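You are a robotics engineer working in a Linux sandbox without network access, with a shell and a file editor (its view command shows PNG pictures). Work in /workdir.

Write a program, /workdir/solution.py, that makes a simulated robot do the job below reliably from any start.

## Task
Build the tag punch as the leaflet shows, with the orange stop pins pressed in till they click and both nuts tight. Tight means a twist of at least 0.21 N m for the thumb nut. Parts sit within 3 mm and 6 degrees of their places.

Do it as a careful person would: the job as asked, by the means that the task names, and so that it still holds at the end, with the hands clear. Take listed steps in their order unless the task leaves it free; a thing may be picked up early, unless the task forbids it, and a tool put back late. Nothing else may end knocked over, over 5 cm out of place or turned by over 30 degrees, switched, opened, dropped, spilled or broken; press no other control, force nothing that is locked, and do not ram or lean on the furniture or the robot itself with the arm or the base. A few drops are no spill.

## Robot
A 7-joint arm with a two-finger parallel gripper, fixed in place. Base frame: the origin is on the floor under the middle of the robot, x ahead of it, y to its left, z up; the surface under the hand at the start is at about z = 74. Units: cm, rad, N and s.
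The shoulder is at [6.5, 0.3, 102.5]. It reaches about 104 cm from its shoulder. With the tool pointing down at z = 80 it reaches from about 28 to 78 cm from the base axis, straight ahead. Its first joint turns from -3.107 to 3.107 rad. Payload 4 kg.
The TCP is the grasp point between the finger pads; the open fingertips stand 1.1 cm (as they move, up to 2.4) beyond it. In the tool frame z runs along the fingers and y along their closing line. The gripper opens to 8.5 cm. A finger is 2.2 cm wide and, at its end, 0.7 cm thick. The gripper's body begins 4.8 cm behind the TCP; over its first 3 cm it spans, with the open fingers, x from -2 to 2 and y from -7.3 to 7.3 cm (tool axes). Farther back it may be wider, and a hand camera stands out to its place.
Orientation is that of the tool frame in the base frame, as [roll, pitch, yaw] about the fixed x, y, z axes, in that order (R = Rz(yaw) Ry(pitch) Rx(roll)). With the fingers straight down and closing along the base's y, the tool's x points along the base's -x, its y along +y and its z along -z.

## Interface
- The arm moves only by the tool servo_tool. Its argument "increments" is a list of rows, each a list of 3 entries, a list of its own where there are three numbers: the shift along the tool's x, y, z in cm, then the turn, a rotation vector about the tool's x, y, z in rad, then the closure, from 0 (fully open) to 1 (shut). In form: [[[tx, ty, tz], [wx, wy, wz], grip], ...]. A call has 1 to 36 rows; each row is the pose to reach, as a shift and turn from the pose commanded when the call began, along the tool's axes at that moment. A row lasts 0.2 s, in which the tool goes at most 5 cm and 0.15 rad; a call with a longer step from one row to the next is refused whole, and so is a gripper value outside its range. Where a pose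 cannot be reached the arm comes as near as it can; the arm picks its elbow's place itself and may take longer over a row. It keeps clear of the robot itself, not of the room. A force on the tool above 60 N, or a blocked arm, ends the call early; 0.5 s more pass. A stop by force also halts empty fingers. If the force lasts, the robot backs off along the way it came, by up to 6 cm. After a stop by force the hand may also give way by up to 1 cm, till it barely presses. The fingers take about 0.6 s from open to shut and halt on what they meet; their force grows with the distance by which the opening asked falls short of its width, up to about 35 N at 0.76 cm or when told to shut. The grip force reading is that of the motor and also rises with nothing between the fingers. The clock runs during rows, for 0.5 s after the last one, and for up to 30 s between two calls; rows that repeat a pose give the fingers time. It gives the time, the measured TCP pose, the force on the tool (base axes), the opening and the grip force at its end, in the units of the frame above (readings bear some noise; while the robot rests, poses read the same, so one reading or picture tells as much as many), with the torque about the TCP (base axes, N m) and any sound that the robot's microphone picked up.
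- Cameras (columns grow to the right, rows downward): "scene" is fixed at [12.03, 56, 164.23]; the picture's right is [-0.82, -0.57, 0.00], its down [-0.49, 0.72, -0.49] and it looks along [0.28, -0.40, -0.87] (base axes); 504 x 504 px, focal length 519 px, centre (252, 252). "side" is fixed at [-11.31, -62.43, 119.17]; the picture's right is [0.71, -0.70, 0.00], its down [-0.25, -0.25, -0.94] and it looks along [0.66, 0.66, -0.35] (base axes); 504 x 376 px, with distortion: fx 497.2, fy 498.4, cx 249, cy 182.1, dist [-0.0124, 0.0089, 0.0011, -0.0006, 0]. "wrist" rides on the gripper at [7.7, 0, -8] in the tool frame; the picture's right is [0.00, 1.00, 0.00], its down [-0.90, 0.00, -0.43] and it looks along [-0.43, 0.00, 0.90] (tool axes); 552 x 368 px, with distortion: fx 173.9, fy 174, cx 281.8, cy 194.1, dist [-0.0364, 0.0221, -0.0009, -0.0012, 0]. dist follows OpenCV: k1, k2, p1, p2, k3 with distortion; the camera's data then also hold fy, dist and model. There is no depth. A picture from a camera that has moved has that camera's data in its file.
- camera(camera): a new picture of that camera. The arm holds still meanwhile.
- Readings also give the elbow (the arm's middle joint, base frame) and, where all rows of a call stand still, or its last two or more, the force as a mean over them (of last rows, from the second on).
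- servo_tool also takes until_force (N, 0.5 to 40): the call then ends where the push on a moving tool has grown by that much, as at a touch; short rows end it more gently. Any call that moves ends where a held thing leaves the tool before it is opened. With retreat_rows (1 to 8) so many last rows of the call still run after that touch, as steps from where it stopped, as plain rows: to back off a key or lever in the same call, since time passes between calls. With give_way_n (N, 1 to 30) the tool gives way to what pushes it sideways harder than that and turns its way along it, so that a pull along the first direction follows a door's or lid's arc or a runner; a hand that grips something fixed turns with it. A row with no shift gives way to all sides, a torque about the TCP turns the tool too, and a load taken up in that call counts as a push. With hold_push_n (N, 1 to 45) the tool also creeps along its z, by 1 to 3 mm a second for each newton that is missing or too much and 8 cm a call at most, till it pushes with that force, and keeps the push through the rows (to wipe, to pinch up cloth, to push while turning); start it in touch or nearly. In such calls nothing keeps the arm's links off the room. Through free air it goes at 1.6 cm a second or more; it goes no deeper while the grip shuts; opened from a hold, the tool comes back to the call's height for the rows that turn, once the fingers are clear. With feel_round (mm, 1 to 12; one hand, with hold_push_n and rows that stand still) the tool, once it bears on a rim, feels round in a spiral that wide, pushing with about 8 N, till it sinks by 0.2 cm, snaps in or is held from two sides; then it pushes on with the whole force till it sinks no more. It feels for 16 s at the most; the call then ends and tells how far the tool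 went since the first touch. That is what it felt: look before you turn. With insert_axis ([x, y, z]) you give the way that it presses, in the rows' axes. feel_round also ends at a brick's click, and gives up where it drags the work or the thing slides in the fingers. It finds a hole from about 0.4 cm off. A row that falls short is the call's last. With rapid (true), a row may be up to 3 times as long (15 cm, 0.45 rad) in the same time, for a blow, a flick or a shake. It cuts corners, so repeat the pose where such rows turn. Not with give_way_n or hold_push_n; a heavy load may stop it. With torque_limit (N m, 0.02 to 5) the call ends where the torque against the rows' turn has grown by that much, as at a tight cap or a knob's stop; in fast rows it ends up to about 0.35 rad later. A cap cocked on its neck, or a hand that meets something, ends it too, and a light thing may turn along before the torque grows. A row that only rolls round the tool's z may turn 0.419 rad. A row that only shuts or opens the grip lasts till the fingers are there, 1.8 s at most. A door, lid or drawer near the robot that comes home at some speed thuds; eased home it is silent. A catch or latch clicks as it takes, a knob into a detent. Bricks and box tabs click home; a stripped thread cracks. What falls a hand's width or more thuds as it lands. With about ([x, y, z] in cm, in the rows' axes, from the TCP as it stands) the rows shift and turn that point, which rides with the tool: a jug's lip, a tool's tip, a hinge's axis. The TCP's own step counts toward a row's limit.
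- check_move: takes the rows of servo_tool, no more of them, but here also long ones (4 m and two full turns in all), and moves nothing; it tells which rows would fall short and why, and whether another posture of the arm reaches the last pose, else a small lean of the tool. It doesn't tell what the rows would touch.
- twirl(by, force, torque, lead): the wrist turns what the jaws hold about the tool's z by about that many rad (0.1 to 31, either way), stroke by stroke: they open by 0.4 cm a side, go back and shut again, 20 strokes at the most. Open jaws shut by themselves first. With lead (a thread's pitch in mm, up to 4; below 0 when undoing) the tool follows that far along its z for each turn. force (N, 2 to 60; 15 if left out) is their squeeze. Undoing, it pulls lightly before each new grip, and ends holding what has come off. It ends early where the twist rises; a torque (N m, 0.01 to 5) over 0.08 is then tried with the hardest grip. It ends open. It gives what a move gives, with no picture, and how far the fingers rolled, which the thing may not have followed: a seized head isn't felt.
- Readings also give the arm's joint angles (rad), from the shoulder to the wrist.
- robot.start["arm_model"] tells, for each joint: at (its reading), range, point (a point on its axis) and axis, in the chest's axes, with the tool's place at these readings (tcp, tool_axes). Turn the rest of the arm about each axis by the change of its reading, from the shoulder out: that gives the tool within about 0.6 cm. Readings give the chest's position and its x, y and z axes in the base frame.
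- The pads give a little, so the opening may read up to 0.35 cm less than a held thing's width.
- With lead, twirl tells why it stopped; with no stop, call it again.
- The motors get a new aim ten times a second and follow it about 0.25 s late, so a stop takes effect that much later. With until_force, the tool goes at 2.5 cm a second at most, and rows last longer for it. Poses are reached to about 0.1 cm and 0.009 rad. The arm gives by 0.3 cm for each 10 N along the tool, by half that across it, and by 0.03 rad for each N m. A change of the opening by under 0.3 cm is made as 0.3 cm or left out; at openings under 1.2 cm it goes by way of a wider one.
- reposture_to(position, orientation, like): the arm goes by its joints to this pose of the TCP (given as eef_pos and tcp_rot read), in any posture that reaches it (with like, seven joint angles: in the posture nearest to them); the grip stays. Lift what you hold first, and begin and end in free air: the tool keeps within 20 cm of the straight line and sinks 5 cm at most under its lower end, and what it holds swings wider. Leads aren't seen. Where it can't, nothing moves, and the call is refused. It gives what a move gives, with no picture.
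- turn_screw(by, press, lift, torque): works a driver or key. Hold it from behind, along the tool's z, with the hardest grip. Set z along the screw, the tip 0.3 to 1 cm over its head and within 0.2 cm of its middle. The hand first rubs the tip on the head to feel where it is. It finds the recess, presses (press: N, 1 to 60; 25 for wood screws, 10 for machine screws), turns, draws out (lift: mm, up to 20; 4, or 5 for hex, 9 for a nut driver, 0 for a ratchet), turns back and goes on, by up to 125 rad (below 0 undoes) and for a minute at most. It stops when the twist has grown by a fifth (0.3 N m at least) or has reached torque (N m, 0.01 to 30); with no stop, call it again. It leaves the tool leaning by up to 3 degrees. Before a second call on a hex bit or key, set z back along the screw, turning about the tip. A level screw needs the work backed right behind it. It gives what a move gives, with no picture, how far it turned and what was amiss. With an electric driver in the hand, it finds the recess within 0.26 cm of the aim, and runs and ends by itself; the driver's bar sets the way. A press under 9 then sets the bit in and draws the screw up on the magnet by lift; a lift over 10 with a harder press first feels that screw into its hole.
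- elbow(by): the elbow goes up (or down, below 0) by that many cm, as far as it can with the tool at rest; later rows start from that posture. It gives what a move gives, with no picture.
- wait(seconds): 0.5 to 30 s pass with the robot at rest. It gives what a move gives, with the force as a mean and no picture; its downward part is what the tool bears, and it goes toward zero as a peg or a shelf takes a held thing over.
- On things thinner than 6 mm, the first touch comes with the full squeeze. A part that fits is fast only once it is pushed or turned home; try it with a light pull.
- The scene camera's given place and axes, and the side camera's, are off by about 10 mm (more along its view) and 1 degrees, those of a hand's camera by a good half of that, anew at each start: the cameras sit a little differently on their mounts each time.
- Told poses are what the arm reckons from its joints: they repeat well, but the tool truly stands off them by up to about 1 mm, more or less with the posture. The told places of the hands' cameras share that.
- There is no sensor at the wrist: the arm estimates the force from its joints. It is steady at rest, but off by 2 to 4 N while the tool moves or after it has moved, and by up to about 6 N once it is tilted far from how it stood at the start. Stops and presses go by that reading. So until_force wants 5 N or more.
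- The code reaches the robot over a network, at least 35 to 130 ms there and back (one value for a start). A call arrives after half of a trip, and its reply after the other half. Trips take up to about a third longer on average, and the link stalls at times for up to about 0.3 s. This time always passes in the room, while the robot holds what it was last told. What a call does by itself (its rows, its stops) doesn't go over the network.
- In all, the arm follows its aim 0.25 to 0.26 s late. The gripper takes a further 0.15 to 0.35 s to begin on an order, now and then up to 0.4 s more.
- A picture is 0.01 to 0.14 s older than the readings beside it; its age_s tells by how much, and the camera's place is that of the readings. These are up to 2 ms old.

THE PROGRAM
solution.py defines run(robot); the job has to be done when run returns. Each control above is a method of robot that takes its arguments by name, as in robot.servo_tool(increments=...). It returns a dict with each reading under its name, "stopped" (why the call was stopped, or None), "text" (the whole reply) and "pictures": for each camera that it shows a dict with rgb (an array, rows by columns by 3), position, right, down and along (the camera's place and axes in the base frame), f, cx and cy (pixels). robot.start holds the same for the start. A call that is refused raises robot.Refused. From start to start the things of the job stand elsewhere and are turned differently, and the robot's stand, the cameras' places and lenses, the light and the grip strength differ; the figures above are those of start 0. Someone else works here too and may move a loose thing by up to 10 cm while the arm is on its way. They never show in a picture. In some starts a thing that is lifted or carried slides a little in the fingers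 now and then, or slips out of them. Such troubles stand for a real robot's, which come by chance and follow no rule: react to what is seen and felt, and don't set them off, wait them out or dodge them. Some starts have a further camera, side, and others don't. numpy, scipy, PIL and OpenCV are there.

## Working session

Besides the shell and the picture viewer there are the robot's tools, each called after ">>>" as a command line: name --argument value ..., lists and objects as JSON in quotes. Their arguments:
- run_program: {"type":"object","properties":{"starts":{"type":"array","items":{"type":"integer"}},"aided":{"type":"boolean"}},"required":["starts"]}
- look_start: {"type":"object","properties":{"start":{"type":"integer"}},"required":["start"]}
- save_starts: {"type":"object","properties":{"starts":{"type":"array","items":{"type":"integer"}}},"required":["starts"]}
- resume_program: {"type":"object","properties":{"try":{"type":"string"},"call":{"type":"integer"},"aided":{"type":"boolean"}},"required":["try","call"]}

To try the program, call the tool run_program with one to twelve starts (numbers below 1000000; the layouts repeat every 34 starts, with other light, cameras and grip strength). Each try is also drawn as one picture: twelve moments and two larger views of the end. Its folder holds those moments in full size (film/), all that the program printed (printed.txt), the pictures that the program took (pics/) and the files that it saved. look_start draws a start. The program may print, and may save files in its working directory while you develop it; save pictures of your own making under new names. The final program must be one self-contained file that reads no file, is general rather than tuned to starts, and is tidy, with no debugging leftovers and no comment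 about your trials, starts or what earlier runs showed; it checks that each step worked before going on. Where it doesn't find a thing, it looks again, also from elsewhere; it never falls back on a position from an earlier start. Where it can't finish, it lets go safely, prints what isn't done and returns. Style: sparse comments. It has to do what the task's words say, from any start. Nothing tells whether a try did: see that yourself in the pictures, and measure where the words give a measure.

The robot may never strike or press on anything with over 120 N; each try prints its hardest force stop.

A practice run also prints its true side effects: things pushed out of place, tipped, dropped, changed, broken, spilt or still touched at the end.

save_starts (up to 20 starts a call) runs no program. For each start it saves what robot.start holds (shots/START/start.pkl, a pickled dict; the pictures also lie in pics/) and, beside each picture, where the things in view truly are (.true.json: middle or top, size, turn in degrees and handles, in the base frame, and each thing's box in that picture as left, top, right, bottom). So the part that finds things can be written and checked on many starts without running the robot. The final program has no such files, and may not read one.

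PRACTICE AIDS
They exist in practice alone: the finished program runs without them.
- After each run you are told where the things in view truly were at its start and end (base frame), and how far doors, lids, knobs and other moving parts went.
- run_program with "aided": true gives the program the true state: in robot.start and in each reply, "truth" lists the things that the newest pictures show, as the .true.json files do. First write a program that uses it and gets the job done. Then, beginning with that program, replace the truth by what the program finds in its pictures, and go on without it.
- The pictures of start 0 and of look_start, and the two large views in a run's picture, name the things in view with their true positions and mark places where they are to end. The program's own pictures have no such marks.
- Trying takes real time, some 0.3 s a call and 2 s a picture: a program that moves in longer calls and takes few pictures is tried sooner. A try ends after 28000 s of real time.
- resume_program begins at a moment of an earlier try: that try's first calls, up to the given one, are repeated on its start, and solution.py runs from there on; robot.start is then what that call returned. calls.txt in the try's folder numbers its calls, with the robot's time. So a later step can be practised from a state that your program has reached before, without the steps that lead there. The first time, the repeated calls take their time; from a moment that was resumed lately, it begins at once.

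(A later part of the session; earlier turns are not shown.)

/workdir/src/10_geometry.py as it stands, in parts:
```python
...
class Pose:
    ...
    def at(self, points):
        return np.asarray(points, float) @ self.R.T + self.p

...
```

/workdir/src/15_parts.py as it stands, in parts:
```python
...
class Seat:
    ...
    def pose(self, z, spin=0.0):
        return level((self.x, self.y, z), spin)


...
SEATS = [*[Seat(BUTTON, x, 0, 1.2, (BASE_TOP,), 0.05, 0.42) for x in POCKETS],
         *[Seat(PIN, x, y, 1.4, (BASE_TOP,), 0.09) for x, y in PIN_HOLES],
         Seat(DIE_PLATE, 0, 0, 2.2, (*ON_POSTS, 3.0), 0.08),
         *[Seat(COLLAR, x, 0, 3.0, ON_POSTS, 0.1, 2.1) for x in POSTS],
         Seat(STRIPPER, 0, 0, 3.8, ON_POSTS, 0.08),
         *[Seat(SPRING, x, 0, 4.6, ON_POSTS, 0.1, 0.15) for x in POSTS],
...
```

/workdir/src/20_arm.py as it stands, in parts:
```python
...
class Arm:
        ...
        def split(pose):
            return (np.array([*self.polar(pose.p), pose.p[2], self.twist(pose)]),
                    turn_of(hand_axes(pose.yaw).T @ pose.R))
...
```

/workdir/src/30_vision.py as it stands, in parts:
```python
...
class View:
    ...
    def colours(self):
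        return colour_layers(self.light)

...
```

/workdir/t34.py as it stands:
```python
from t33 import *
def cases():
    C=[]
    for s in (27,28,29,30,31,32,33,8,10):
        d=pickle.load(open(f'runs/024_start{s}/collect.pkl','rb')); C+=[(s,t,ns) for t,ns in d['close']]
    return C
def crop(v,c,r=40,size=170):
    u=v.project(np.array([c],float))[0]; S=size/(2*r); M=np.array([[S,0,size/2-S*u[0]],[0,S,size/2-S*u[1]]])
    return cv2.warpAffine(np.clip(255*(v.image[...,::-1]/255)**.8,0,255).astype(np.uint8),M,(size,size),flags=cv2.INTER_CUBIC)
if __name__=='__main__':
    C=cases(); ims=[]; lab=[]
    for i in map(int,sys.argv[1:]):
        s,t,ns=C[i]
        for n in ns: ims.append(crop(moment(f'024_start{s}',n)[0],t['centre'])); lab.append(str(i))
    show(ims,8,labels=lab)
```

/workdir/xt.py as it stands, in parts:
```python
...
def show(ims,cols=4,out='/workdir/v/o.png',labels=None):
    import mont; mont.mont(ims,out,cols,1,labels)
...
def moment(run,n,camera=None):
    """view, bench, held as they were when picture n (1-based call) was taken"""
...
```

>>> run_program --starts '[36,48,51,54,55,56,58,60,37,44,41,67]'

```text
start 36: the program ran to its end; ended at 909 s after 637 calls; force stops 0; side effects: none; picture: runs/025_start36/film.png
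truly, at the start (base frame, cm): punch base middle [26.0, 36.5, 80.1], turned -44.0 degrees; die plate middle [17.4, 50.6, 75.6], turned 47.0 degrees; stripper plate middle [54.1, 15.2, 75.6], turned 45.0 degrees; punch plate middle [11.7, 56.0, 75.6], turned 47.0 degrees; head plate middle [51.6, 4.7, 75.5], turned -133.0 degrees; die button middle [50.5, 34.6, 74.9], turned 153.0 degrees; hole punch middle [64.5, 23.5, 76.4], turned 173.0 degrees; die button middle [23.6, 26.2, 74.9], turned -140.0 degrees; hole punch middle [33.9, 13.5, 76.4], turned -86.0 degrees; die button middle [41.6, 5.1, 74.9], turned -92.0 degrees; hole punch middle [36.3, 47.9, 76.4], turned 123.0 degrees; spacer collar middle [27.7, 72.4, 74.4], turned -170.0 degrees; rubber spring middle [12.5, 36.6, 75.2], turned 125.0 degrees; washer middle [28.7, 58.2, 75.3], turned -46.0 degrees; spacer collar middle [39.0, 21.5, 74.4], turned -129.0 degrees; rubber spring middle [17.5, 30.7, 75.2], turned 159.0 degrees
truly, at the end (base frame, cm): punch base middle [26.0, 36.5, 80.1], turned -44.0 degrees; die plate middle [25.6, 36.1, 76.6], turned 136.0 degrees; stripper plate middle [25.6, 36.1, 78.2], turned 136.0 degrees; punch plate middle [25.6, 36.1, 81.4], turned 136.0 degrees; head plate middle [25.6, 36.1, 83.4], turned -44.0 degrees; die button middle [25.6, 36.1, 76.1], turned -132.0 degrees; die button middle [22.6, 39.0, 76.1], turned 133.0 degrees; hole punch middle [25.7, 36.1, 80.4], turned -73.0 degrees; die button middle [28.6, 33.2, 76.1], turned 14.0 degrees; hole punch middle [22.6, 39.1, 80.4], turned 152.0 degrees; spacer collar middle [31.2, 30.7, 77.4], turned 156.0 degrees; rubber spring middle [31.2, 30.7, 79.8], turned 95.0 degrees; washer middle [31.1, 30.7, 84.2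], turned -44.0 degrees; spacer collar middle [20.0, 41.5, 77.4], turned -72.0 degrees; rubber spring middle [20.0, 41.6, 79.8], turned 145.0 degrees; washer middle [20.0, 41.6, 84.2], turned -45.0 degrees
Setback: the washer is not seen in its seat.
Setback: the washer is not seen in its seat.
Setback: the thumb nut slipped out of the fingers.
The tag punch is built.

start 48: the program ran to its end; ended at 797 s after 574 calls; force stops 0; side effects: none; picture: runs/025_start48/film.png
truly, at the start (base frame, cm): punch base middle [59.8, 7.0, 80.1], turned -91.0 degrees; die plate middle [59.1, 37.6, 75.6], turned 4.0 degrees; stripper plate middle [65.9, -24.9, 75.6], turned -9.0 degrees; punch plate middle [58.5, 45.4, 75.6], turned 4.0 degrees; head plate middle [58.7, -37.9, 75.2], turned -39.0 degrees; die button middle [43.1, 6.1, 74.9], turned 161.0 degrees; hole punch middle [68.2, 0.8, 76.4], turned 129.0 degrees; die button middle [48.4, -5.8, 74.9], turned -175.0 degrees; hole punch middle [46.6, 19.4, 76.4], turned 148.0 degrees; die button middle [45.4, 36.6, 74.9], turned 89.0 degrees; hole punch middle [57.6, -6.1, 76.4], turned 170.0 degrees; spacer collar middle [49.1, 52.5, 74.4], turned 163.0 degrees; rubber spring middle [41.4, 28.0, 75.2], turned -165.0 degrees; washer middle [70.3, 30.5, 75.3], turned -79.0 degrees; spacer collar middle [58.6, 29.4, 74.4], turned 79.0 degrees; rubber spring middle [70.8, 6.5, 75.2], turned 51.0 degrees
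truly, at the end (base frame, cm): punch base middle [59.8, 7.0, 80.1], turned -91.0 degrees; die plate middle [59.2, 7.0, 76.6], turned 89.0 degrees; stripper plate middle [59.2, 7.0, 78.2], turned 90.0 degrees; punch plate middle [59.2, 7.0, 81.4], turned 90.0 degrees; head plate middle [59.2, 7.0, 83.4], turned 89.0 degrees; die button middle [59.2, 11.2, 76.1], turned 71.0 degrees; hole punch middle [59.2, 11.2, 80.4], turned 170.0 degrees; die button middle [59.2, 7.0, 76.1], turned -131.0 degrees; hole punch middle [59.2, 2.8, 80.4], turned 164.0 degrees; die button middle [59.2, 2.8, 76.1], turned 118.0 degrees; hole punch middle [59.2, 7.0, 80.4], turned 124.0 degrees; spacer collar middle [59.1, -0.8, 77.4], turned 120.0 degrees; rubber spring middle [59.1, -0.8, 79.8], turned 151.0 degrees; washer middle [59.1, -0.8, 84.2], turned -94.0 degrees; spacer collar middle [59.2, 14.8, 77.4], turned 41.0 degrees; rubber spring middle [59.3, 14.8, 79.8], turned 37.0 degrees
Setback: the thumb nut is not where it was seen.
The tag punch is built.

start 51: the program ran to its end; ended at 777 s after 571 calls; force stops 0; side effects: none; picture: runs/025_start51/film.png
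truly, at the start (base frame, cm): punch base middle [64.7, 19.9, 80.1], turned -90.0 degrees; die plate middle [53.0, 48.6, 75.6], turned 2.0 degrees; stripper plate middle [60.6, -13.6, 75.6], turned 11.0 degrees; punch plate middle [52.8, 56.4, 75.6], turned 2.0 degrees; head plate middle [63.9, -21.6, 75.8], turned 172.0 degrees; die button middle [75.5, 5.3, 74.9], turned 77.0 degrees; hole punch middle [56.1, 11.5, 76.4], turned -159.0 degrees; die button middle [50.2, 22.4, 74.9], turned -54.0 degrees; hole punch middle [48.0, 7.7, 76.4], turned 101.0 degrees; die button middle [46.7, 16.3, 74.9], turned -32.0 degrees; hole punch middle [46.7, -22.3, 76.4], turned 70.0 degrees; spacer collar middle [75.4, 48.6, 74.4], turned -81.0 degrees; rubber spring middle [65.5, 33.8, 75.2], turned -174.0 degrees; washer middle [74.0, 42.2, 75.3], turned -108.0 degrees; spacer collar middle [47.7, 26.5, 74.4], turned 0.0 degrees; rubber spring middle [55.4, 42.0, 75.2], turned 164.0 degrees
truly, at the end (base frame, cm): punch base middle [64.7, 19.9, 80.1], turned -90.0 degrees; die plate middle [64.1, 19.9, 76.6], turned 90.0 degrees; stripper plate middle [64.1, 19.9, 78.2], turned 90.0 degrees; punch plate middle [64.1, 19.9, 81.4], turned 90.0 degrees; head plate middle [64.1, 19.9, 83.4], turned -90.0 degrees; die button middle [64.1, 19.9, 76.1], turned 107.0 degrees; hole punch middle [64.2, 24.0, 80.4], turned -128.0 degrees; die button middle [64.1, 24.1, 76.1], turned -156.0 degrees; hole punch middle [64.2, 19.8, 80.4], turned 86.0 degrees; die button middle [64.1, 15.7, 76.1], turned 28.0 degrees; hole punch middle [64.2, 15.7, 80.4], turned 145.0 degrees; spacer collar middle [64.2, 12.1, 77.4], turned -120.0 degrees; rubber spring middle [64.0, 27.7, 79.8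], turned 140.0 degrees; washer middle [64.1, 12.0, 84.2], turned -106.0 degrees; spacer collar middle [64.1, 27.7, 77.4], turned -30.0 degrees; rubber spring middle [64.1, 12.0, 79.8], turned 119.0 degrees
Setback: the fingers did not get the washer.
The tag punch is built.

start 54: the program ran to its end; ended at 1130 s after 692 calls; force stops 0; side effects: none; picture: runs/025_start54/film.png
truly, at the start (base frame, cm): punch base middle [36.2, 32.5, 80.1], turned 140.0 degrees; die plate middle [12.9, 55.7, 75.6], turned 24.0 degrees; stripper plate middle [53.6, 17.1, 75.6], turned 38.0 degrees; punch plate middle [9.6, 62.8, 75.6], turned 24.0 degrees; head plate middle [64.5, 7.1, 75.2], turned 3.0 degrees; die button middle [35.9, 56.6, 74.9], turned -142.0 degrees; hole punch middle [27.9, 28.8, 76.4], turned 35.0 degrees; die button middle [48.7, 43.4, 74.9], turned 9.0 degrees; hole punch middle [22.2, 25.7, 76.4], turned 68.0 degrees; die button middle [29.4, 48.7, 74.9], turned -40.0 degrees; hole punch middle [42.5, 15.4, 77.0], turned -1.0 degrees; spacer collar middle [40.1, 50.1, 74.4], turned 174.0 degrees; rubber spring middle [45.9, 37.3, 75.2], turned 46.0 degrees; washer middle [25.5, 63.8, 75.3], turned -36.0 degrees; spacer collar middle [23.8, 30.2, 74.4], turned 73.0 degrees; rubber spring middle [7.6, 40.4, 75.2], turned 15.0 degrees
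truly, at the end (base frame, cm): punch base middle [36.2, 32.5, 80.1], turned 140.0 degrees; die plate middle [36.7, 32.9, 76.6], turned -40.0 degrees; stripper plate middle [36.7, 33.0, 78.2], turned -40.0 degrees; punch plate middle [36.6, 32.9, 81.4], turned -40.0 degrees; head plate middle [36.6, 32.9, 83.4], turned -40.0 degrees; die button middle [33.4, 35.6, 76.1], turned 98.0 degrees; hole punch middle [39.9, 30.2, 80.4], turned -19.0 degrees; die button middle [39.8, 30.3, 76.1], turned 92.0 degrees; hole punch middle [36.6, 33.0, 80.4], turned 59.0 degrees; die button middle [36.6, 33.0, 76.1], turned -81.0 degrees; hole punch middle [33.4, 35.6, 80.4], turned 125.0 degrees; spacer collar middle [30.7, 38.0, 77.4], turned 158.0 degrees; rubber spring middle [42.6, 27.9, 79.8], turned 51.0 degrees; washer middle [30.7, 37.9, 84.2], turned -46.0 degrees; spacer collar middle [42.6, 27.9, 77.4], turned 96.0 degrees; rubber spring middle [30.6, 38.0, 79.8], turned -25.0 degrees
Setback: no hole punch lies where the fingers can take it.
Setback: no hole punch lies where the fingers can take it.
Setback: the hole punch is not where it was seen.
Setback: the hole punch is not where it was seen.
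The tag punch is built.

start 55: the program ran to its end; ended at 1388 s after 912 calls; force stops 0; side effects: none; picture: runs/025_start55/film.png
truly, at the start (base frame, cm): punch base middle [47.7, 51.6, 80.1], turned -39.0 degrees; die plate middle [18.6, 62.6, 75.6], turned 20.0 degrees; stripper plate middle [64.6, 22.5, 75.6], turned 50.0 degrees; punch plate middle [15.9, 69.9, 75.6], turned 20.0 degrees; head plate middle [76.7, 17.4, 74.9], turned -172.0 degrees; die button middle [55.4, 38.4, 74.9], turned -180.0 degrees; hole punch middle [75.7, 37.4, 76.4], turned -128.0 degrees; die button middle [50.7, 36.8, 74.9], turned 167.0 degrees; hole punch middle [42.9, 36.6, 76.4], turned -129.0 degrees; die button middle [23.4, 41.5, 74.9], turned -143.0 degrees; hole punch middle [48.4, 63.3, 76.4], turned 144.0 degrees; spacer collar middle [43.7, 68.8, 74.4], turned 166.0 degrees; rubber spring middle [27.2, 48.2, 75.2], turned 139.0 degrees; washer middle [34.6, 68.9, 75.3], turned -50.0 degrees; spacer collar middle [32.1, 54.8, 74.4], turned 149.0 degrees; rubber spring middle [35.5, 35.8, 75.2], turned 145.0 degrees
truly, at the end (base frame, cm): punch base middle [47.7, 51.6, 80.1], turned -39.0 degrees; die plate middle [47.3, 51.2, 76.6], turned -39.0 degrees; stripper plate middle [47.3, 51.2, 78.2], turned -39.0 degrees; punch plate middle [47.3, 51.2, 81.4], turned -39.0 degrees; head plate middle [47.3, 51.2, 83.4], turned 141.0 degrees; die button middle [47.3, 51.2, 76.1], turned -147.0 degrees; hole punch middle [50.6, 48.6, 80.4], turned -151.0 degrees; die button middle [44.1, 53.7, 76.1], turned 100.0 degrees; hole punch middle [47.3, 51.2, 80.4], turned -121.0 degrees; die button middle [50.5, 48.5, 76.1], turned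 -77.0 degrees; hole punch middle [44.1, 53.8, 80.4], turned 164.0 degrees; spacer collar middle [53.4, 46.3, 77.4], turned 36.0 degrees; rubber spring middle [53.4, 46.3, 79.8], turned 128.0 degrees; washer middle [41.2, 56.1, 84.2], turned -25.0 degrees; spacer collar middle [41.2, 56.0, 77.4], turned 138.0 degrees; rubber spring middle [41.2, 56.0, 79.8], turned 153.0 degrees
Setback: the washer slipped out of the fingers.
Setback: the fingers did not get the washer.
Setback: no washer lies where the fingers can take it.
Setback: the fingers did not get the washer.
Setback: the fingers did not get the washer.
Setback: no washer lies where the fingers can take it.
Setback: the fingers did not get the washer.
Setback: the fingers did not get the washer.
The tag punch is built.

start 56: the program ran to its end; ended at 716 s after 517 calls; force stops 0; side effects: none; picture: runs/025_start56/film.png
truly, at the start (base frame, cm): punch base middle [35.0, 44.2, 80.1], turned 35.0 degrees; die plate middle [22.6, 63.8, 75.6], turned 38.0 degrees; stripper plate middle [67.0, 21.0, 75.6], turned 47.0 degrees; punch plate middle [17.8, 69.9, 75.6], turned 38.0 degrees; head plate middle [69.3, 3.2, 74.6], turned -150.0 degrees; die button middle [30.8, 60.7, 74.9], turned 158.0 degrees; hole punch middle [49.6, 21.4, 76.4], turned -91.0 degrees; die button middle [45.8, 41.0, 74.9], turned -66.0 degrees; hole punch middle [47.9, 35.4, 76.4], turned 52.0 degrees; die button middle [62.9, 36.5, 74.9], turned 48.0 degrees; hole punch middle [53.1, 32.1, 76.4], turned -86.0 degrees; spacer collar middle [18.1, 43.9, 74.4], turned -135.0 degrees; rubber spring middle [29.5, 53.3, 75.2], turned -8.0 degrees; washer middle [39.4, 63.0, 75.3], turned -45.0 degrees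; spacer collar middle [54.9, 36.8, 74.4], turned 37.0 degrees; rubber spring middle [52.2, 52.3, 75.2], turned -22.0 degrees
truly, at the end (base frame, cm): punch base middle [35.1, 44.3, 80.1], turned 35.0 degrees; die plate middle [35.4, 43.8, 76.6], turned 35.0 degrees; stripper plate middle [35.5, 43.8, 78.2], turned 35.0 degrees; punch plate middle [35.4, 43.8, 81.4], turned 35.0 degrees; head plate middle [35.4, 43.8, 83.4], turned -146.0 degrees; die button middle [35.4, 43.7, 76.1], turned 174.0 degrees; hole punch middle [38.9, 46.2, 80.4], turned -42.0 degrees; die button middle [32.0, 41.4, 76.1], turned -74.0 degrees; hole punch middle [32.0, 41.4, 80.4], turned 87.0 degrees; die button middle [38.8, 46.1, 76.1], turned -100.0 degrees; hole punch middle [35.4, 43.8, 80.4], turned 7.0 degrees; spacer collar middle [29.0, 39.3, 77.4], turned -85.0 degrees; rubber spring middle [29.0, 39.3, 79.8], turned 56.0 degrees; washer middle [41.8, 48.2, 84.2], turned 34.0 degrees; spacer collar middle [41.8, 48.2, 77.4], turned 135.0 degrees; rubber spring middle [41.8, 48.2, 79.8], turned 56.0 degrees
The tag punch is built.

start 58: the program ran to its end; ended at 1030 s after 690 calls; force stops 0; side effects: none; picture: runs/025_start58/film.png
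truly, at the start (base frame, cm): punch base middle [34.5, 47.7, 80.1], turned -38.0 degrees; die plate middle [13.0, 63.1, 75.6], turned 41.0 degrees; stripper plate middle [52.4, 20.1, 75.6], turned 61.0 degrees; punch plate middle [7.9, 69.0, 75.6], turned 41.0 degrees; head plate middle [61.7, 12.1, 75.6], turned 78.0 degrees; die button middle [24.1, 60.0, 74.9], turned 3.0 degrees; hole punch middle [35.7, 57.9, 76.4], turned -121.0 degrees; die button middle [35.9, 32.2, 74.9], turned 36.0 degrees; hole punch middle [47.0, 52.0, 76.4], turned -110.0 degrees; die button middle [20.1, 55.0, 74.9], turned 26.0 degrees; hole punch middle [68.1, 29.9, 76.4], turned 99.0 degrees; spacer collar middle [3.5, 54.2, 74.4], turned -106.0 degrees; rubber spring middle [16.6, 40.2, 75.2], turned 62.0 degrees; washer middle [28.1, 72.0, 75.3], turned -56.0 degrees; spacer collar middle [29.9, 38.0, 74.4], turned -167.0 degrees; rubber spring middle [25.0, 42.4, 75.2], turned -118.0 degrees
truly, at the end (base frame, cm): punch base middle [34.5, 47.7, 80.1], turned -38.0 degrees; die plate middle [34.1, 47.2, 76.6], turned 142.0 degrees; stripper plate middle [34.1, 47.2, 78.2], turned 142.0 degrees; punch plate middle [34.1, 47.2, 81.4], turned 142.0 degrees; head plate middle [34.1, 47.2, 83.4], turned 142.0 degrees; die button middle [30.8, 49.8, 76.1], turned -97.0 degrees; hole punch middle [30.9, 49.8, 80.4], turned -84.0 degrees; die button middle [37.4, 44.6, 76.1], turned 115.0 degrees; hole punch middle [34.2, 47.2, 80.4], turned -103.0 degrees; die button middle [34.1, 47.2, 76.1], turned 3.0 degrees; hole punch middle [37.4, 44.7, 80.4], turned 166.0 degrees; spacer collar middle [40.3, 42.4, 77.4], turned -141.0 degrees; rubber spring middle [40.3, 42.4, 79.8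], turned 38.0 degrees; washer middle [40.3, 42.4, 84.2], turned -51.0 degrees; spacer collar middle [28.0, 52.0, 77.4], turned -170.0 degrees; rubber spring middle [28.0, 52.0, 79.8], turned -112.0 degrees
Setback: the die button is not where it was seen.
Setback: the head plate slipped out of the fingers.
Setback: the washer is not seen in its seat.
Setback: the washer is not seen in its seat.
The tag punch is built.

start 60: the program ran to its end; ended at 1067 s after 695 calls; force stops 0; side effects: none; picture: runs/025_start60/film.png
truly, at the start (base frame, cm): punch base middle [32.0, 51.4, 80.1], turned 39.0 degrees; die plate middle [13.4, 65.4, 75.6], turned 52.0 degrees; stripper plate middle [55.1, 24.0, 75.6], turned 46.0 degrees; punch plate middle [7.2, 70.1, 75.6], turned 52.0 degrees; head plate middle [64.4, 7.6, 74.6], turned -138.0 degrees; die button middle [6.0, 49.9, 74.9], turned 4.0 degrees; hole punch middle [44.0, 50.9, 76.4], turned -117.0 degrees; die button middle [35.1, 31.6, 74.9], turned 131.0 degrees; hole punch middle [35.8, 20.9, 76.4], turned -144.0 degrees; die button middle [22.4, 30.3, 74.9], turned 78.0 degrees; hole punch middle [67.5, 26.5, 76.4], turned -26.0 degrees; spacer collar middle [38.4, 41.4, 74.4], turned -167.0 degrees; rubber spring middle [33.5, 76.7, 75.2], turned 141.0 degrees; washer middle [25.7, 66.7, 75.3], turned -39.0 degrees; spacer collar middle [24.2, 55.8, 74.4], turned -42.0 degrees; rubber spring middle [15.1, 44.0, 75.2], turned -147.0 degrees
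truly, at the end (base frame, cm): punch base middle [32.0, 51.4, 80.1], turned 39.0 degrees; die plate middle [32.4, 51.0, 76.6], turned 39.0 degrees; stripper plate middle [32.5, 51.0, 78.2], turned 39.0 degrees; punch plate middle [32.4, 51.0, 81.4], turned 39.0 degrees; head plate middle [32.4, 51.0, 83.4], turned -140.0 degrees; die button middle [35.6, 53.6, 76.1], turned 122.0 degrees; hole punch middle [29.2, 48.4, 80.4], turned -108.0 degrees; hole punch middle [32.4, 51.0, 80.4], turned -43.0 degrees; die button middle [32.4, 51.0, 76.1], turned 117.0 degrees; hole punch middle [35.6, 53.7, 80.4], turned 29.0 degrees; spacer collar middle [38.5, 55.9, 77.4], turned -85.0 degrees; rubber spring middle [26.4, 46.0, 79.8], turned -104.0 degrees; washer middle [38.4, 55.9, 84.2], turned 24.0 degrees; rubber spring middle [38.5, 55.9, 79.8], turned -95.0 degrees; washer middle [26.4, 46.0, 84.2], turned 15.0 degrees; thumb nut middle [26.4, 46.0, 85.8], turned -108.0 degrees
Setback: the die button is not where it was seen.
Setback: the rubber spring slipped out of the fingers.
Setback: the thumb nut is not seen in its seat.
The tag punch is built.

start 37: the program ran to its end; ended at 747 s after 535 calls; force stops 0; side effects: none; picture: runs/025_start37/film.png
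truly, at the start (base frame, cm): punch base middle [44.9, 43.2, 80.1], turned 123.0 degrees; die plate middle [24.2, 58.3, 75.6], turned 56.0 degrees; stripper plate middle [59.3, 21.4, 75.6], turned 39.0 degrees; punch plate middle [17.8, 62.6, 75.6], turned 56.0 degrees; head plate middle [64.0, 8.6, 75.4], turned 15.0 degrees; die button middle [24.6, 38.0, 74.9], turned -133.0 degrees; hole punch middle [34.6, 37.2, 76.4], turned -57.0 degrees; die button middle [20.7, 41.9, 74.9], turned -149.0 degrees; hole punch middle [40.9, 32.8, 76.4], turned 119.0 degrees; die button middle [51.5, 56.0, 74.9], turned -163.0 degrees; hole punch middle [42.5, 23.4, 76.4], turned -116.0 degrees; spacer collar middle [47.4, 59.8, 74.4], turned 76.0 degrees; rubber spring middle [27.3, 49.3, 75.2], turned -141.0 degrees; washer middle [33.1, 71.5, 75.3], turned -45.0 degrees; spacer collar middle [32.3, 34.3, 74.4], turned 39.0 degrees; rubber spring middle [31.7, 80.1, 75.2], turned 127.0 degrees
truly, at the end (base frame, cm): punch base middle [44.9, 43.2, 80.1], turned 123.0 degrees; die plate middle [45.4, 43.6, 76.6], turned 123.0 degrees; stripper plate middle [45.4, 43.6, 78.2], turned 123.0 degrees; punch plate middle [45.4, 43.6, 81.4], turned 123.0 degrees; head plate middle [45.4, 43.6, 83.4], turned 123.0 degrees; die button middle [45.4, 43.6, 76.1], turned -129.0 degrees; hole punch middle [45.4, 43.7, 80.4], turned -69.0 degrees; die button middle [43.1, 47.1, 76.1], turned 94.0 degrees; hole punch middle [47.6, 40.1, 80.4], turned 153.0 degrees; die button middle [47.7, 40.1, 76.1], turned 121.0 degrees; hole punch middle [43.1, 47.2, 80.4], turned -68.0 degrees; spacer collar middle [41.1, 50.1, 77.4], turned 46.0 degrees; rubber spring middle [49.7, 37.0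, 79.8], turned -167.0 degrees; washer middle [41.1, 50.0, 84.2], turned -57.0 degrees; spacer collar middle [49.6, 37.0, 77.4], turned -7.0 degrees; rubber spring middle [41.1, 50.1, 79.8], turned 84.0 degrees
Setback: the thumb nut is not seen in its seat.
The tag punch is built.

start 44: the program ran to its end; ended at 797 s after 559 calls; force stops 0; side effects: none; picture: runs/025_start44/film.png
truly, at the start (base frame, cm): punch base middle [44.8, 46.9, 80.1], turned -48.0 degrees; die plate middle [15.0, 71.3, 75.6], turned 40.0 degrees; stripper plate middle [60.6, 27.8, 75.6], turned 43.0 degrees; punch plate middle [10.0, 77.2, 75.6], turned 40.0 degrees; head plate middle [71.8, 27.0, 75.7], turned 31.0 degrees; die button middle [29.0, 50.5, 74.9], turned 14.0 degrees; hole punch middle [60.4, 9.9, 76.4], turned 126.0 degrees; die button middle [29.7, 41.4, 74.9], turned 57.0 degrees; hole punch middle [43.2, 36.6, 76.4], turned 111.0 degrees; die button middle [26.2, 35.9, 74.9], turned 123.0 degrees; hole punch middle [61.2, 48.0, 76.4], turned 79.0 degrees; spacer collar middle [24.2, 58.4, 74.4], turned -104.0 degrees; rubber spring middle [52.0, 54.2, 75.2], turned 56.0 degrees; washer middle [32.0, 73.3, 75.3], turned -31.0 degrees; spacer collar middle [20.4, 51.3, 74.4], turned 114.0 degrees; rubber spring middle [29.6, 82.1, 75.2], turned 42.0 degrees
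truly, at the end (base frame, cm): punch base middle [44.8, 46.9, 80.1], turned -48.0 degrees; die plate middle [44.4, 46.5, 76.6], turned 133.0 degrees; stripper plate middle [44.4, 46.5, 78.2], turned 132.0 degrees; punch plate middle [44.4, 46.5, 81.4], turned 132.0 degrees; head plate middle [44.4, 46.5, 83.4], turned 132.0 degrees; die button middle [44.4, 46.5, 76.1], turned 25.0 degrees; hole punch middle [47.3, 43.4, 80.4], turned -162.0 degrees; die button middle [41.6, 49.6, 76.1], turned -37.0 degrees; hole punch middle [41.6, 49.6, 80.4], turned 154.0 degrees; die button middle [47.2, 43.4, 76.1], turned 177.0 degrees; hole punch middle [44.3, 46.5, 80.4], turned 76.0 degrees; spacer collar middle [39.1, 52.3, 77.4], turned -136.0 degrees; rubber spring middle [39.1, 52.3, 79.8], turned 54.0 degrees; washer middle [49.6, 40.8, 84.2], turned -49.0 degrees; spacer collar middle [49.6, 40.7, 77.4], turned 90.0 degrees; rubber spring middle [49.6, 40.7, 79.8], turned 37.0 degrees
Setback: the washer is not seen in its seat.
The tag punch is built.

start 41: the program ran to its end; ended at 764 s after 539 calls; force stops 0; side effects: none; picture: runs/025_start41/film.png
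truly, at the start (base frame, cm): punch base middle [39.7, 47.2, 80.1], turned -42.0 degrees; die plate middle [18.9, 66.0, 75.6], turned 47.0 degrees; stripper plate middle [56.6, 19.6, 75.6], turned 33.0 degrees; punch plate middle [13.2, 71.3, 75.6], turned 47.0 degrees; head plate middle [80.4, 22.8, 74.6], turned 47.0 degrees; die button middle [48.3, 52.1, 74.9], turned -150.0 degrees; hole punch middle [40.5, 25.3, 76.4], turned 5.0 degrees; die button middle [31.3, 43.6, 74.9], turned 115.0 degrees; hole punch middle [48.5, 37.1, 76.4], turned -66.0 degrees; die button middle [40.6, 62.2, 74.9], turned -94.0 degrees; hole punch middle [38.8, 30.2, 76.4], turned -47.0 degrees; spacer collar middle [23.7, 58.7, 74.4], turned -156.0 degrees; rubber spring middle [27.8, 37.3, 75.2], turned 112.0 degrees; washer middle [32.2, 70.1, 75.3], turned -59.0 degrees; spacer collar middle [53.0, 48.9, 74.4], turned 127.0 degrees; rubber spring middle [10.7, 52.8, 75.2], turned 54.0 degrees
truly, at the end (base frame, cm): punch base middle [39.7, 47.2, 80.1], turned -42.0 degrees; die plate middle [39.3, 46.8, 76.6], turned 138.0 degrees; stripper plate middle [39.3, 46.7, 78.2], turned 138.0 degrees; punch plate middle [39.3, 46.8, 81.4], turned 138.0 degrees; head plate middle [39.3, 46.7, 83.4], turned 137.0 degrees; hole punch middle [42.4, 44.0, 80.4], turned -24.0 degrees; die button middle [36.2, 49.5, 76.1], turned 43.0 degrees; hole punch middle [36.3, 49.6, 80.4], turned -80.0 degrees; die button middle [42.4, 43.9, 76.1], turned -32.0 degrees; hole punch middle [39.3, 46.7, 80.4], turned -45.0 degrees; spacer collar middle [45.1, 41.5, 77.4], turned -176.0 degrees; rubber spring middle [33.6, 52.0, 79.8], turned 99.0 degrees; washer middle [45.0, 41.4, 84.2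], turned -42.0 degrees; spacer collar middle [33.6, 52.0, 77.4], turned 126.0 degrees; rubber spring middle [45.1, 41.5, 79.8], turned 11.0 degrees; washer middle [33.5, 52.0, 84.2], turned -42.0 degrees
Setback: the thumb nut is not seen in its seat.
The tag punch is built.

start 67: the program ran to its end; ended at 1017 s after 669 calls; force stops 0; side effects: none; picture: runs/025_start67/film.png
truly, at the start (base frame, cm): punch base middle [35.4, 53.1, 80.1], turned -45.0 degrees; die plate middle [13.7, 68.9, 75.6], turned 36.0 degrees; stripper plate middle [58.5, 36.3, 75.6], turned 40.0 degrees; punch plate middle [9.2, 75.2, 75.6], turned 36.0 degrees; head plate middle [69.1, 25.8, 75.3], turned 66.0 degrees; die button middle [12.5, 47.0, 74.9], turned 2.0 degrees; hole punch middle [38.4, 26.3, 76.4], turned -101.0 degrees; die button middle [17.1, 49.9, 74.9], turned -120.0 degrees; hole punch middle [41.4, 21.9, 76.4], turned -2.0 degrees; die button middle [27.7, 38.0, 74.9], turned 152.0 degrees; hole punch middle [47.7, 58.9, 76.4], turned -155.0 degrees; spacer collar middle [1.1, 60.5, 74.4], turned -165.0 degrees; rubber spring middle [18.3, 43.7, 75.2], turned 83.0 degrees; washer middle [29.9, 74.2, 75.3], turned -66.0 degrees; spacer collar middle [30.4, 42.8, 74.4], turned 81.0 degrees; rubber spring middle [22.9, 51.3, 75.2], turned 49.0 degrees
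truly, at the end (base frame, cm): punch base middle [35.4, 53.1, 80.1], turned -45.0 degrees; die plate middle [35.0, 52.8, 76.6], turned 135.0 degrees; stripper plate middle [35.0, 52.7, 78.2], turned 135.0 degrees; punch plate middle [35.0, 52.7, 81.4], turned 135.0 degrees; head plate middle [35.0, 52.7, 83.4], turned 135.0 degrees; die button middle [37.9, 49.8, 76.1], turned 43.0 degrees; hole punch middle [32.0, 55.7, 80.4], turned -56.0 degrees; die button middle [35.0, 52.7, 76.1], turned -118.0 degrees; hole punch middle [35.0, 52.7, 80.4], turned 13.0 degrees; die button middle [32.0, 55.6, 76.1], turned 64.0 degrees; hole punch middle [38.0, 49.8, 80.4], turned 145.0 degrees; spacer collar middle [40.5, 47.2, 77.4], turned 149.0 degrees; rubber spring middle [40.5, 47.2, 79.8], turned 55.0 degrees; washer middle [40.5, 47.2, 84.2], turned -53.0 degrees; spacer collar middle [29.5, 58.2, 77.4], turned 58.0 degrees; rubber spring middle [29.5, 58.2, 79.8], turned 20.0 degrees
Setback: the fingers did not get the hole punch.
Setback: the washer is not seen in its seat.
The tag punch is built.
```

```bash
cd /workdir; cat lg.py; for s in 36 58 44 67 60 37 41; do echo "== $s"; grep -B3 -A2 'not seen in its seat' runs/025_start$s/log.txt | grep -E 'seen\[|SETBACK' | cut -c1-420; done
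```

```text
import sys,re
t=open(f'/workdir/runs/{sys.argv[1]}/log.txt').read()
blocks=re.split(r'\n(?=[a-z ]+ t\d+ #\d+ )',t)
pat=sys.argv[2] if len(sys.argv)>2 else 'SETBACK|Trace'
W=int(sys.argv[3]) if len(sys.argv)>3 else 1500
for b in blocks:
    if re.search(pat,b): print(b.strip()[:W]); print()
== 36
  spin 3.14 twist 1.3 hold[0.82 [ 0.07 -0.    0.  ] [ 0.001 -0.027 -0.001] | 0.95 [ 0.05 -0.01  0.1 ] -0.01] base[0.76 [ 0.02 -0.01] -0.000] (-0.0 0.1 -3.2 F-3)->10.15 F[-1.  0. -3.] (0.1 -0.0 -2.7 F-4)->8.82 F[-1.  2. -2.] seen[0.89 1.00 [ 0.02  0.01 -0.03]] 
  spin 1.57 twist -0.4 hold[0.74 [-0.05 -0.01 -0.  ] [ 0.002 -0.008 -0.   ] | 0.77 [ 0.   -0.01  0.06] -0.03] base[1.00 [0.   0.01] -0.000] (-0.6 0.0 -3.2 F1)->10.45 F[-1.  1.  0.] seen[0.84 0.13 [-0.02  0.01 -0.14]] 
  SETBACK #455 the washer is not seen in its seat []
  spin 1.57 twist -0.1 hold[0.83 [-0.03 -0.01 -0.  ] [ 0.007 -0.001  0.   ] | 0.83 [-0.01 -0.01  0.03] -0.01] base[1.00 [-0.01  0.  ] -0.002] (0.2 0.1 -3.2 F-1)->10.42 F[-2.  0. -1.] seen[0.74 0.30 [-0.06  0.01 -0.02]] 
  SETBACK #507 the washer is not seen in its seat []
== 58
  spin 3.14 twist 1.4 hold[0.78 [ 0.09 -0.03  0.  ] [-0.019  0.002  0.007] | 0.86 [ 0.06 -0.05  0.09] -0.01] base[0.65 [ 0.01 -0.  ] 0.000] (0.4 0.5 -2.8 F-4)->10.19 F[-1. -2. -3.] (0.1 -0.1 -3.1 F-3)->8.78 F[-1. -2. -4.] seen[0.90 1.00 [ 0.03  0.01 -0.01]] 
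  spin 1.57 twist -0.3 hold[0.78 [-0.04 -0.04 -0.  ] [ 0.    -0.013  0.   ] | 0.78 [ 0.   -0.04  0.06] -0.03] base[1.00 [ 0.02 -0.03] -0.000] (0.6 0.5 -2.8 F-1)->10.48 F[-1. -1. -1.] seen[0.80 0.28 [-0.04  0.01 -0.13]] 
  SETBACK #563 the washer is not seen in its seat []
  spin 1.57 twist 0.0 hold[0.89 [-0.04 -0.02  0.  ] [ 0.  0. -0.] | 0.89 [ 0.   -0.01  0.06] -0.01] base[1.00 [-0.01 -0.03] -0.002] (0.4 0.3 -2.6 F-1)->10.44 F[ 1. -1. -2.] seen[0.80 0.17 [-0.02  0.02 -0.15]] 
  SETBACK #614 the washer is not seen in its seat []
== 44
  spin 1.57 twist -0.3 hold[0.80 [-0.   -0.04  0.  ] [ 0.005  0.009 -0.   ] | 0.82 [-0.01 -0.04 -0.  ] 0.02] base[1.00 [ 0.01 -0.01] -0.002] (0.3 -0.1 -3.2 F1)->10.46 F[-1. -1.  0.] seen[0.79 0.43 [-0.02  0.01 -0.07]] 
  spin 1.57 twist -0.0 hold[0.87 [-0.05 -0.05  0.  ] [ 0.005  0.005 -0.   ] | 0.87 [-0.   -0.06  0.08] 0.00] base[0.98 [-0.03  0.01] 0.000] (0.5 0.1 -3.2 F1)->10.43 F[ 0. -0.  2.] seen[0.83 0.04 [-0.01  0.02 -0.1 ]] 
  SETBACK #485 the washer is not seen in its seat []
== 67
  spin 3.14 twist 1.3 hold[0.80 [0.04 0.03 0.01] [-0.    -0.    -0.003] | 0.96 [0.01 0.04 0.07] -0.01] base[0.55 [-0.    0.02] -0.000] (0.3 -0.6 -3.4 F-2)->10.16 F[-2. -1. -1.] (0.2 -0.1 -2.9 F-1)->8.80 F[-2. -1. -1.] seen[0.91 1.00 [ 0.   -0.05  0.05]] 
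  spin 1.57 twist -0.4 hold[0.56 [-0.03  0.03  0.  ] [-0.007  0.003  0.   ] | 0.62 [-0.01  0.02  0.  ] 0.05] base[1.00 [ 0.   -0.02] 0.001] (0.3 0.2 -3.1 F-0)->10.45 F[-1. -1. -1.] seen[0.82 0.15 [ 0.01  0.02 -0.13]] 
  SETBACK #573 the washer is not seen in its seat []
== 60
  spin 1.57 twist 1.2 hold[0.91 [-0.02  0.04  0.  ] [-0.008  0.01  -0.   ] | 0.93 [-0.    0.04  0.02] 0.01] base[0.96 [-0.08  0.02] -0.001] (-0.0 -0.0 -2.4 F2)->10.56 F[ 3. -0.  2.] seen[0.78 0.93 [-0.01  0.01 -0.04]] 
  spin 1.57 twist 1.1 hold[0.75 [-0.03  0.04 -0.  ] [-0.01   0.011  0.   ] | 0.77 [-0.03  0.03  0.  ] 0.02] base[0.93 [0.08 0.01] 0.000] (-0.4 0.1 -0.5 F6)(0.8 0.2 -0.1 F8)(-0.5 0.3 -2.7 F1)->11.11 F[ 1. -0.  3.] seen[0.90 0.32 [-0.05 -0.01  0.02]] 
  SETBACK #643 the thumb nut is not seen in its seat []
== 37
  spin 4.71 twist -0.1 hold[0.81 [-0.03  0.04 -0.  ] [ 0.006 -0.004 -0.   ] | 0.77 [-0.01  0.04  0.02] -0.01] base[0.99 [0.01 0.01] -0.000] (-0.1 0.2 -2.4 F-2)->11.10 F[-2.  1. -1.] seen[0.74 0.96 [ 0.01 -0.02  0.07]] 
  spin 4.71 twist -0.4 hold[0.76 [0.07 0.04 0.  ] [-0.001 -0.002 -0.   ] | 0.80 [0.02 0.05 0.02] 0.03] base[1.00 [-0.    0.01] -0.002] (0.0 -0.1 -2.9 F-2)->11.11 F[-1. -1. -2.] seen[1.00 0.34 [ 0.02  0.   -0.06]] 
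  SETBACK #503 the thumb nut is not seen in its seat []
== 41
  spin 1.57 twist -0.3 hold[0.84 [-0.    0.02  0.  ] [ 0.004  0.017 -0.   ] | 0.86 [-0.02  0.03  0.  ] 0.04] base[1.00 [-0.    0.02] 0.000] (0.7 -0.1 -2.6 F0)->11.15 F[0. 1. 2.] seen[0.69 0.94 [0.01 0.02 0.06]] 
  spin 1.05 twist -0.5 hold[0.70 [ 0.07  0.01 -0.  ] [ 0.003 -0.008  0.   ] | 0.90 [-0.02 -0.01 -0.26] 0.03] SLID base[1.00 [0.02 0.  ] -0.000] (-0.0 0.0 -3.2 F-0)->11.06 F[-0.  1. -0.] seen[1.00 0.31 [ 0.02 -0.01 -0.04]] 
  SETBACK #507 the thumb nut is not seen in its seat []
```

```bash
cd /workdir && cat t35.py; cat pp.py; python3 pp.py 4 0.7 025_start36:455 025_start44:485 025_start60:643 025_start37:503
```

```text
# seat check statistics: 4-view rounds of the base and single inspect views
from t23 import *
from multiprocessing import Pool
import xt,os
def judge(bench,seat,views,n):
    kind,base=seat.kind,bench.base.pose
    bench.fitted=[Thing(s.kind,s.pose(s.z)) for s in SEATS[:n]]
    others=solids_of(t for t in [bench.base,*bench.stack()] if t.kind is not NUT)
    slack=[0.02,0.02,0.3,FIXED,FIXED if kind.round else .03,.003]
    pose,sup=fit(kind,base*seat.pose(seat.z),views,slack,others)
    return sup,likeness(kind,pose,views,others),base.local(pose.p)[2]-seat.z,sum(len(v.edges(kind,pose,others)[0]) for v in views)
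def one(run):
    f,st=load_run(run); ns=sorted(st); out=[]
    for a,b in zip(ns,ns[1:]):
        na,nb=len(st[a]['fitted']),len(st[b]['fitted'])
        if nb==na+1:
            v,bench,_=moment(run,a); out.append(('one+',run,a,na,*judge(bench,SEATS[na],[v],na)))
    for i in range(len(ns)-3):
        q=ns[i:i+4]; e=st[q[0]]
        if not e['base'] or any(st[n]['held'] for n in q): continue
        P=np.array([f.reply(n-2).get('eef_pos',(0,0,0)) for n in q]); mid=Pose(*e['base']).at(BASE.centre)
        if np.abs(P[:,2]-90.5).max()<.3 and max(apart(p,mid) for p in P)<2.6:
            v,bench,_=moment(run,q[-1]); views=[moment(run,n,v.camera)[0] for n in q]; n=len(e['fitted'])
            xt.note=lambda *a,**k:None
            try: bench.refit_base(views)
            except Setback: continue
            if 0<n<19: out.append(('four+',run,q[0],n-1,*judge(bench,SEATS[n-1],views,n-1)))
            for k in (n,n+1,n+2):
                if k<20 and (k==n or SEATS[k].kind is SEATS[n].kind): out.append(('four-',run,q[0],k,*judge(bench,SEATS[k],views,n)))
    xt._cache.clear()
    return out
if __name__=='__main__':
    runs=[os.path.basename(d) for d in sorted(glob.glob('runs/02[1-9]_start*')) if os.path.exists(d+'/states.pkl') or os.path.exists(f'v/st_{os.path.basename(d)}.pkl')]
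    with Pool(2) as p: R=sum(p.map(one,runs,1),[])
    pickle.dump(R,open('v/seat.pkl','wb'))
    for kind in dict.fromkeys(s.kind for s in SEATS):
        for tag in ('one+','four+','four-'):
            A=np.array([r[4:] for r in R if r[0]==tag and SEATS[r[3]].kind is kind])
            if len(A): print('%-15s %-5s n%3d'%(kind.name,tag,len(A)),'sup',np.percentile(A[:,0],[0,10,50,90,100]).round(2),'like',np.percentile(A[:,1],[0,10,50,90,100]).round(2),'|dz|',np.percentile(abs(A[:,2]),[0,50,90,100]).round(2))
import sys,glob,cv2,mont
# pp.py cols scale RUN:n[@x,y,w] ... from pics/ folder (nearest picture number at or after n)
cols,sc=int(sys.argv[1]),float(sys.argv[2]); ims=[]
for a in sys.argv[3:]:
    run,a=a.split(':'); crop=None
    if '@' in a: a,c=a.split('@'); crop=[int(x) for x in c.split(',')]
    f=next(f for f in sorted(glob.glob(f'runs/{run}/pics/*wrist.png')) if int(f.split('/')[-1][:3])>=int(a))
    im=cv2.imread(f)
    if crop: x,y,w=crop; im=cv2.resize(im[max(y-w//3,0):y+w//3,max(x-w//2,0):x+w//2],(552,368),interpolation=cv2.INTER_CUBIC)
    cv2.putText(im,run[4:]+' '+f.split('/')[-1][:3],(4,18),0,.6,(0,255,255),2); ims.append(im)
mont.mont(ims,'v/o.png',cols,sc)
```

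View /workdir/v/o.png

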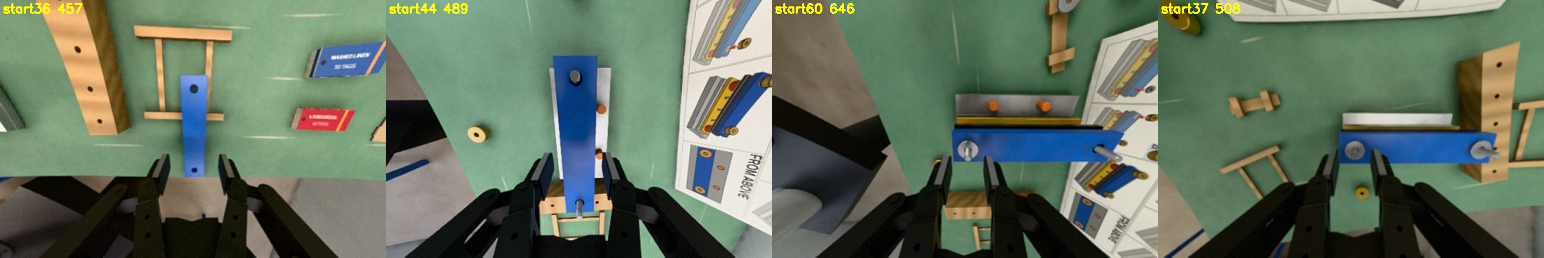

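```bash
cd /workdir && cat > t48.py <<'EOF'
from t34 import *
ims=[]
for a in sys.argv[1:]:
    run,n=a.split(':'); v,b,h=moment(run,int(n)); seat=SEATS[len(b.fitted)]
    c=(b.base.pose*seat.pose(seat.z)).at(seat.kind.centre); im=crop(v,c,45,200)
    v2=copy.copy(v); L=v.colours[seat.kind.colour]; v2.image=np.dstack([L]*3)*255
    ims+=[im,crop(v2,c,45,200)]
show(ims,8)
EOF
python3 t48.py 025_start36:455 025_start36:507 025_start44:485 025_start58:614 025_start67:573 025_start60:643 025_start37:503 025_start41:507; time python3 t35.py
```

```text
die button      one+  n 95 sup [0.41 0.47 0.67 0.82 0.88] like [1. 1. 1. 1. 1.] |dz| [0.   0.03 0.08 0.15]
die button      four+ n  3 sup [0.78 0.78 0.78 0.78 0.78] like [1. 1. 1. 1. 1.] |dz| [0.   0.01 0.01 0.01]
die button      four- n117 sup [0.   0.19 0.55 0.62 0.71] like [0.   0.   0.   0.13 0.94] |dz| [0.09 0.63 0.78 0.93]
stop pin        one+  n 61 sup [0.57 0.73 0.81 0.92 1.  ] like [0.48 0.99 1.   1.   1.  ] |dz| [0.   0.09 0.15 0.23]
stop pin        four+ n  1 sup [0.89 0.89 0.89 0.89 0.89] like [0.9 0.9 0.9 0.9 0.9] |dz| [0.04 0.04 0.04 0.04]
stop pin        four- n  1 sup [0.84 0.84 0.84 0.84 0.84] like [1. 1. 1. 1. 1.] |dz| [0. 0. 0. 0.]
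die plate       one+  n 29 sup [0.7  0.73 0.8  0.85 0.92] like [0.66 0.72 0.82 0.95 0.97] |dz| [0.   0.02 0.05 0.07]
die plate       four+ n  2 sup [0.84 0.84 0.85 0.85 0.86] like [0.95 0.96 0.96 0.97 0.97] |dz| [0.04 0.04 0.05 0.05]
spacer collar   one+  n 53 sup [0.55 0.63 0.73 0.85 0.9 ] like [0.49 0.89 0.99 1.   1.  ] |dz| [0.   0.05 0.11 0.23]
spacer collar   four+ n  9 sup [0.63 0.63 0.73 0.74 0.76] like [0.93 0.94 0.97 0.98 0.98] |dz| [0.01 0.03 0.05 0.06]
spacer collar   four- n 13 sup [0.31 0.39 0.83 0.86 0.87] like [0.   0.   0.67 0.77 0.8 ] |dz| [0.06 0.08 0.53 0.67]
stripper plate  one+  n 26 sup [0.89 0.97 0.99 1.   1.  ] like [0.95 0.98 0.99 1.   1.  ] |dz| [0.   0.02 0.03 0.09]
stripper plate  four+ n  3 sup [0.83 0.84 0.91 0.97 0.99] like [0.94 0.94 0.94 0.98 0.99] |dz| [0.02 0.03 0.04 0.04]
rubber spring   one+  n 48 sup [0.53 0.63 0.67 0.74 0.95] like [0.92 0.96 0.98 1.   1.  ] |dz| [0.   0.03 0.1  0.25]
rubber spring   four- n  6 sup [0.19 0.2  0.21 0.23 0.24] like [0. 0. 0. 0. 0.] |dz| [0.33 0.48 0.57 0.57]
punch plate     one+  n 24 sup [0.7  0.76 0.86 0.94 0.94] like [0.98 0.99 1.   1.   1.  ] |dz| [0.   0.02 0.03 0.04]
punch plate     four+ n  5 sup [0.74 0.75 0.77 0.83 0.84] like [0.95 0.95 0.97 0.99 0.99] |dz| [0.   0.01 0.02 0.02]
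hole punch      one+  n 65 sup [0.78 0.91 1.   1.   1.  ] like [0.71 0.79 0.82 0.88 0.98] |dz| [0.   0.07 0.14 0.18]
hole punch      four+ n 27 sup [0.96 0.97 1.   1.   1.  ] like [0.83 0.93 0.95 0.96 0.96] |dz| [0.   0.02 0.06 0.1 ]
hole punch      four- n 39 sup [0.03 0.04 0.09 0.13 0.16] like [0.   0.   0.   0.01 0.08] |dz| [0.02 0.24 0.6  0.64]
head plate      one+  n 20 sup [0.82 0.83 0.9  0.93 0.94] like [1. 1. 1. 1. 1.] |dz| [0.   0.02 0.05 0.06]
head plate      four+ n  5 sup [0.75 0.75 0.77 0.78 0.78] like [1. 1. 1. 1. 1.] |dz| [0.   0.02 0.03 0.04]
head plate      four- n  4 sup [0.15 0.15 0.15 0.2  0.21] like [0. 0. 0. 0. 0.] |dz| [0.08 0.17 0.47 0.56]
washer          one+  n 39 sup [0.68 0.74 0.82 0.87 0.92] like [0.31 0.43 0.57 0.96 0.99] |dz| [0.   0.07 0.13 0.17]
washer          four+ n 13 sup [0.71 0.77 0.84 0.89 0.9 ] like [0.56 0.63 0.65 0.97 0.99] |dz| [0.   0.01 0.04 0.08]
washer          four- n 20 sup [0.16 0.19 0.24 0.89 0.91] like [0.05 0.17 0.24 0.9  0.95] |dz| [0.01 0.09 0.23 0.27]
thumb nut       one+  n 20 sup [0.14 0.17 0.66 0.78 0.81] like [0.64 0.89 0.92 0.95 0.96] |dz| [0.01 0.05 0.11 0.35]
thumb nut       four- n  8 sup [0.14 0.16 0.23 0.84 0.85] like [0.   0.   0.03 0.91 0.93] |dz| [0.02 0.07 0.16 0.21]
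real	0m28.510s
user	0m52.317s
sys	0m2.278s
```

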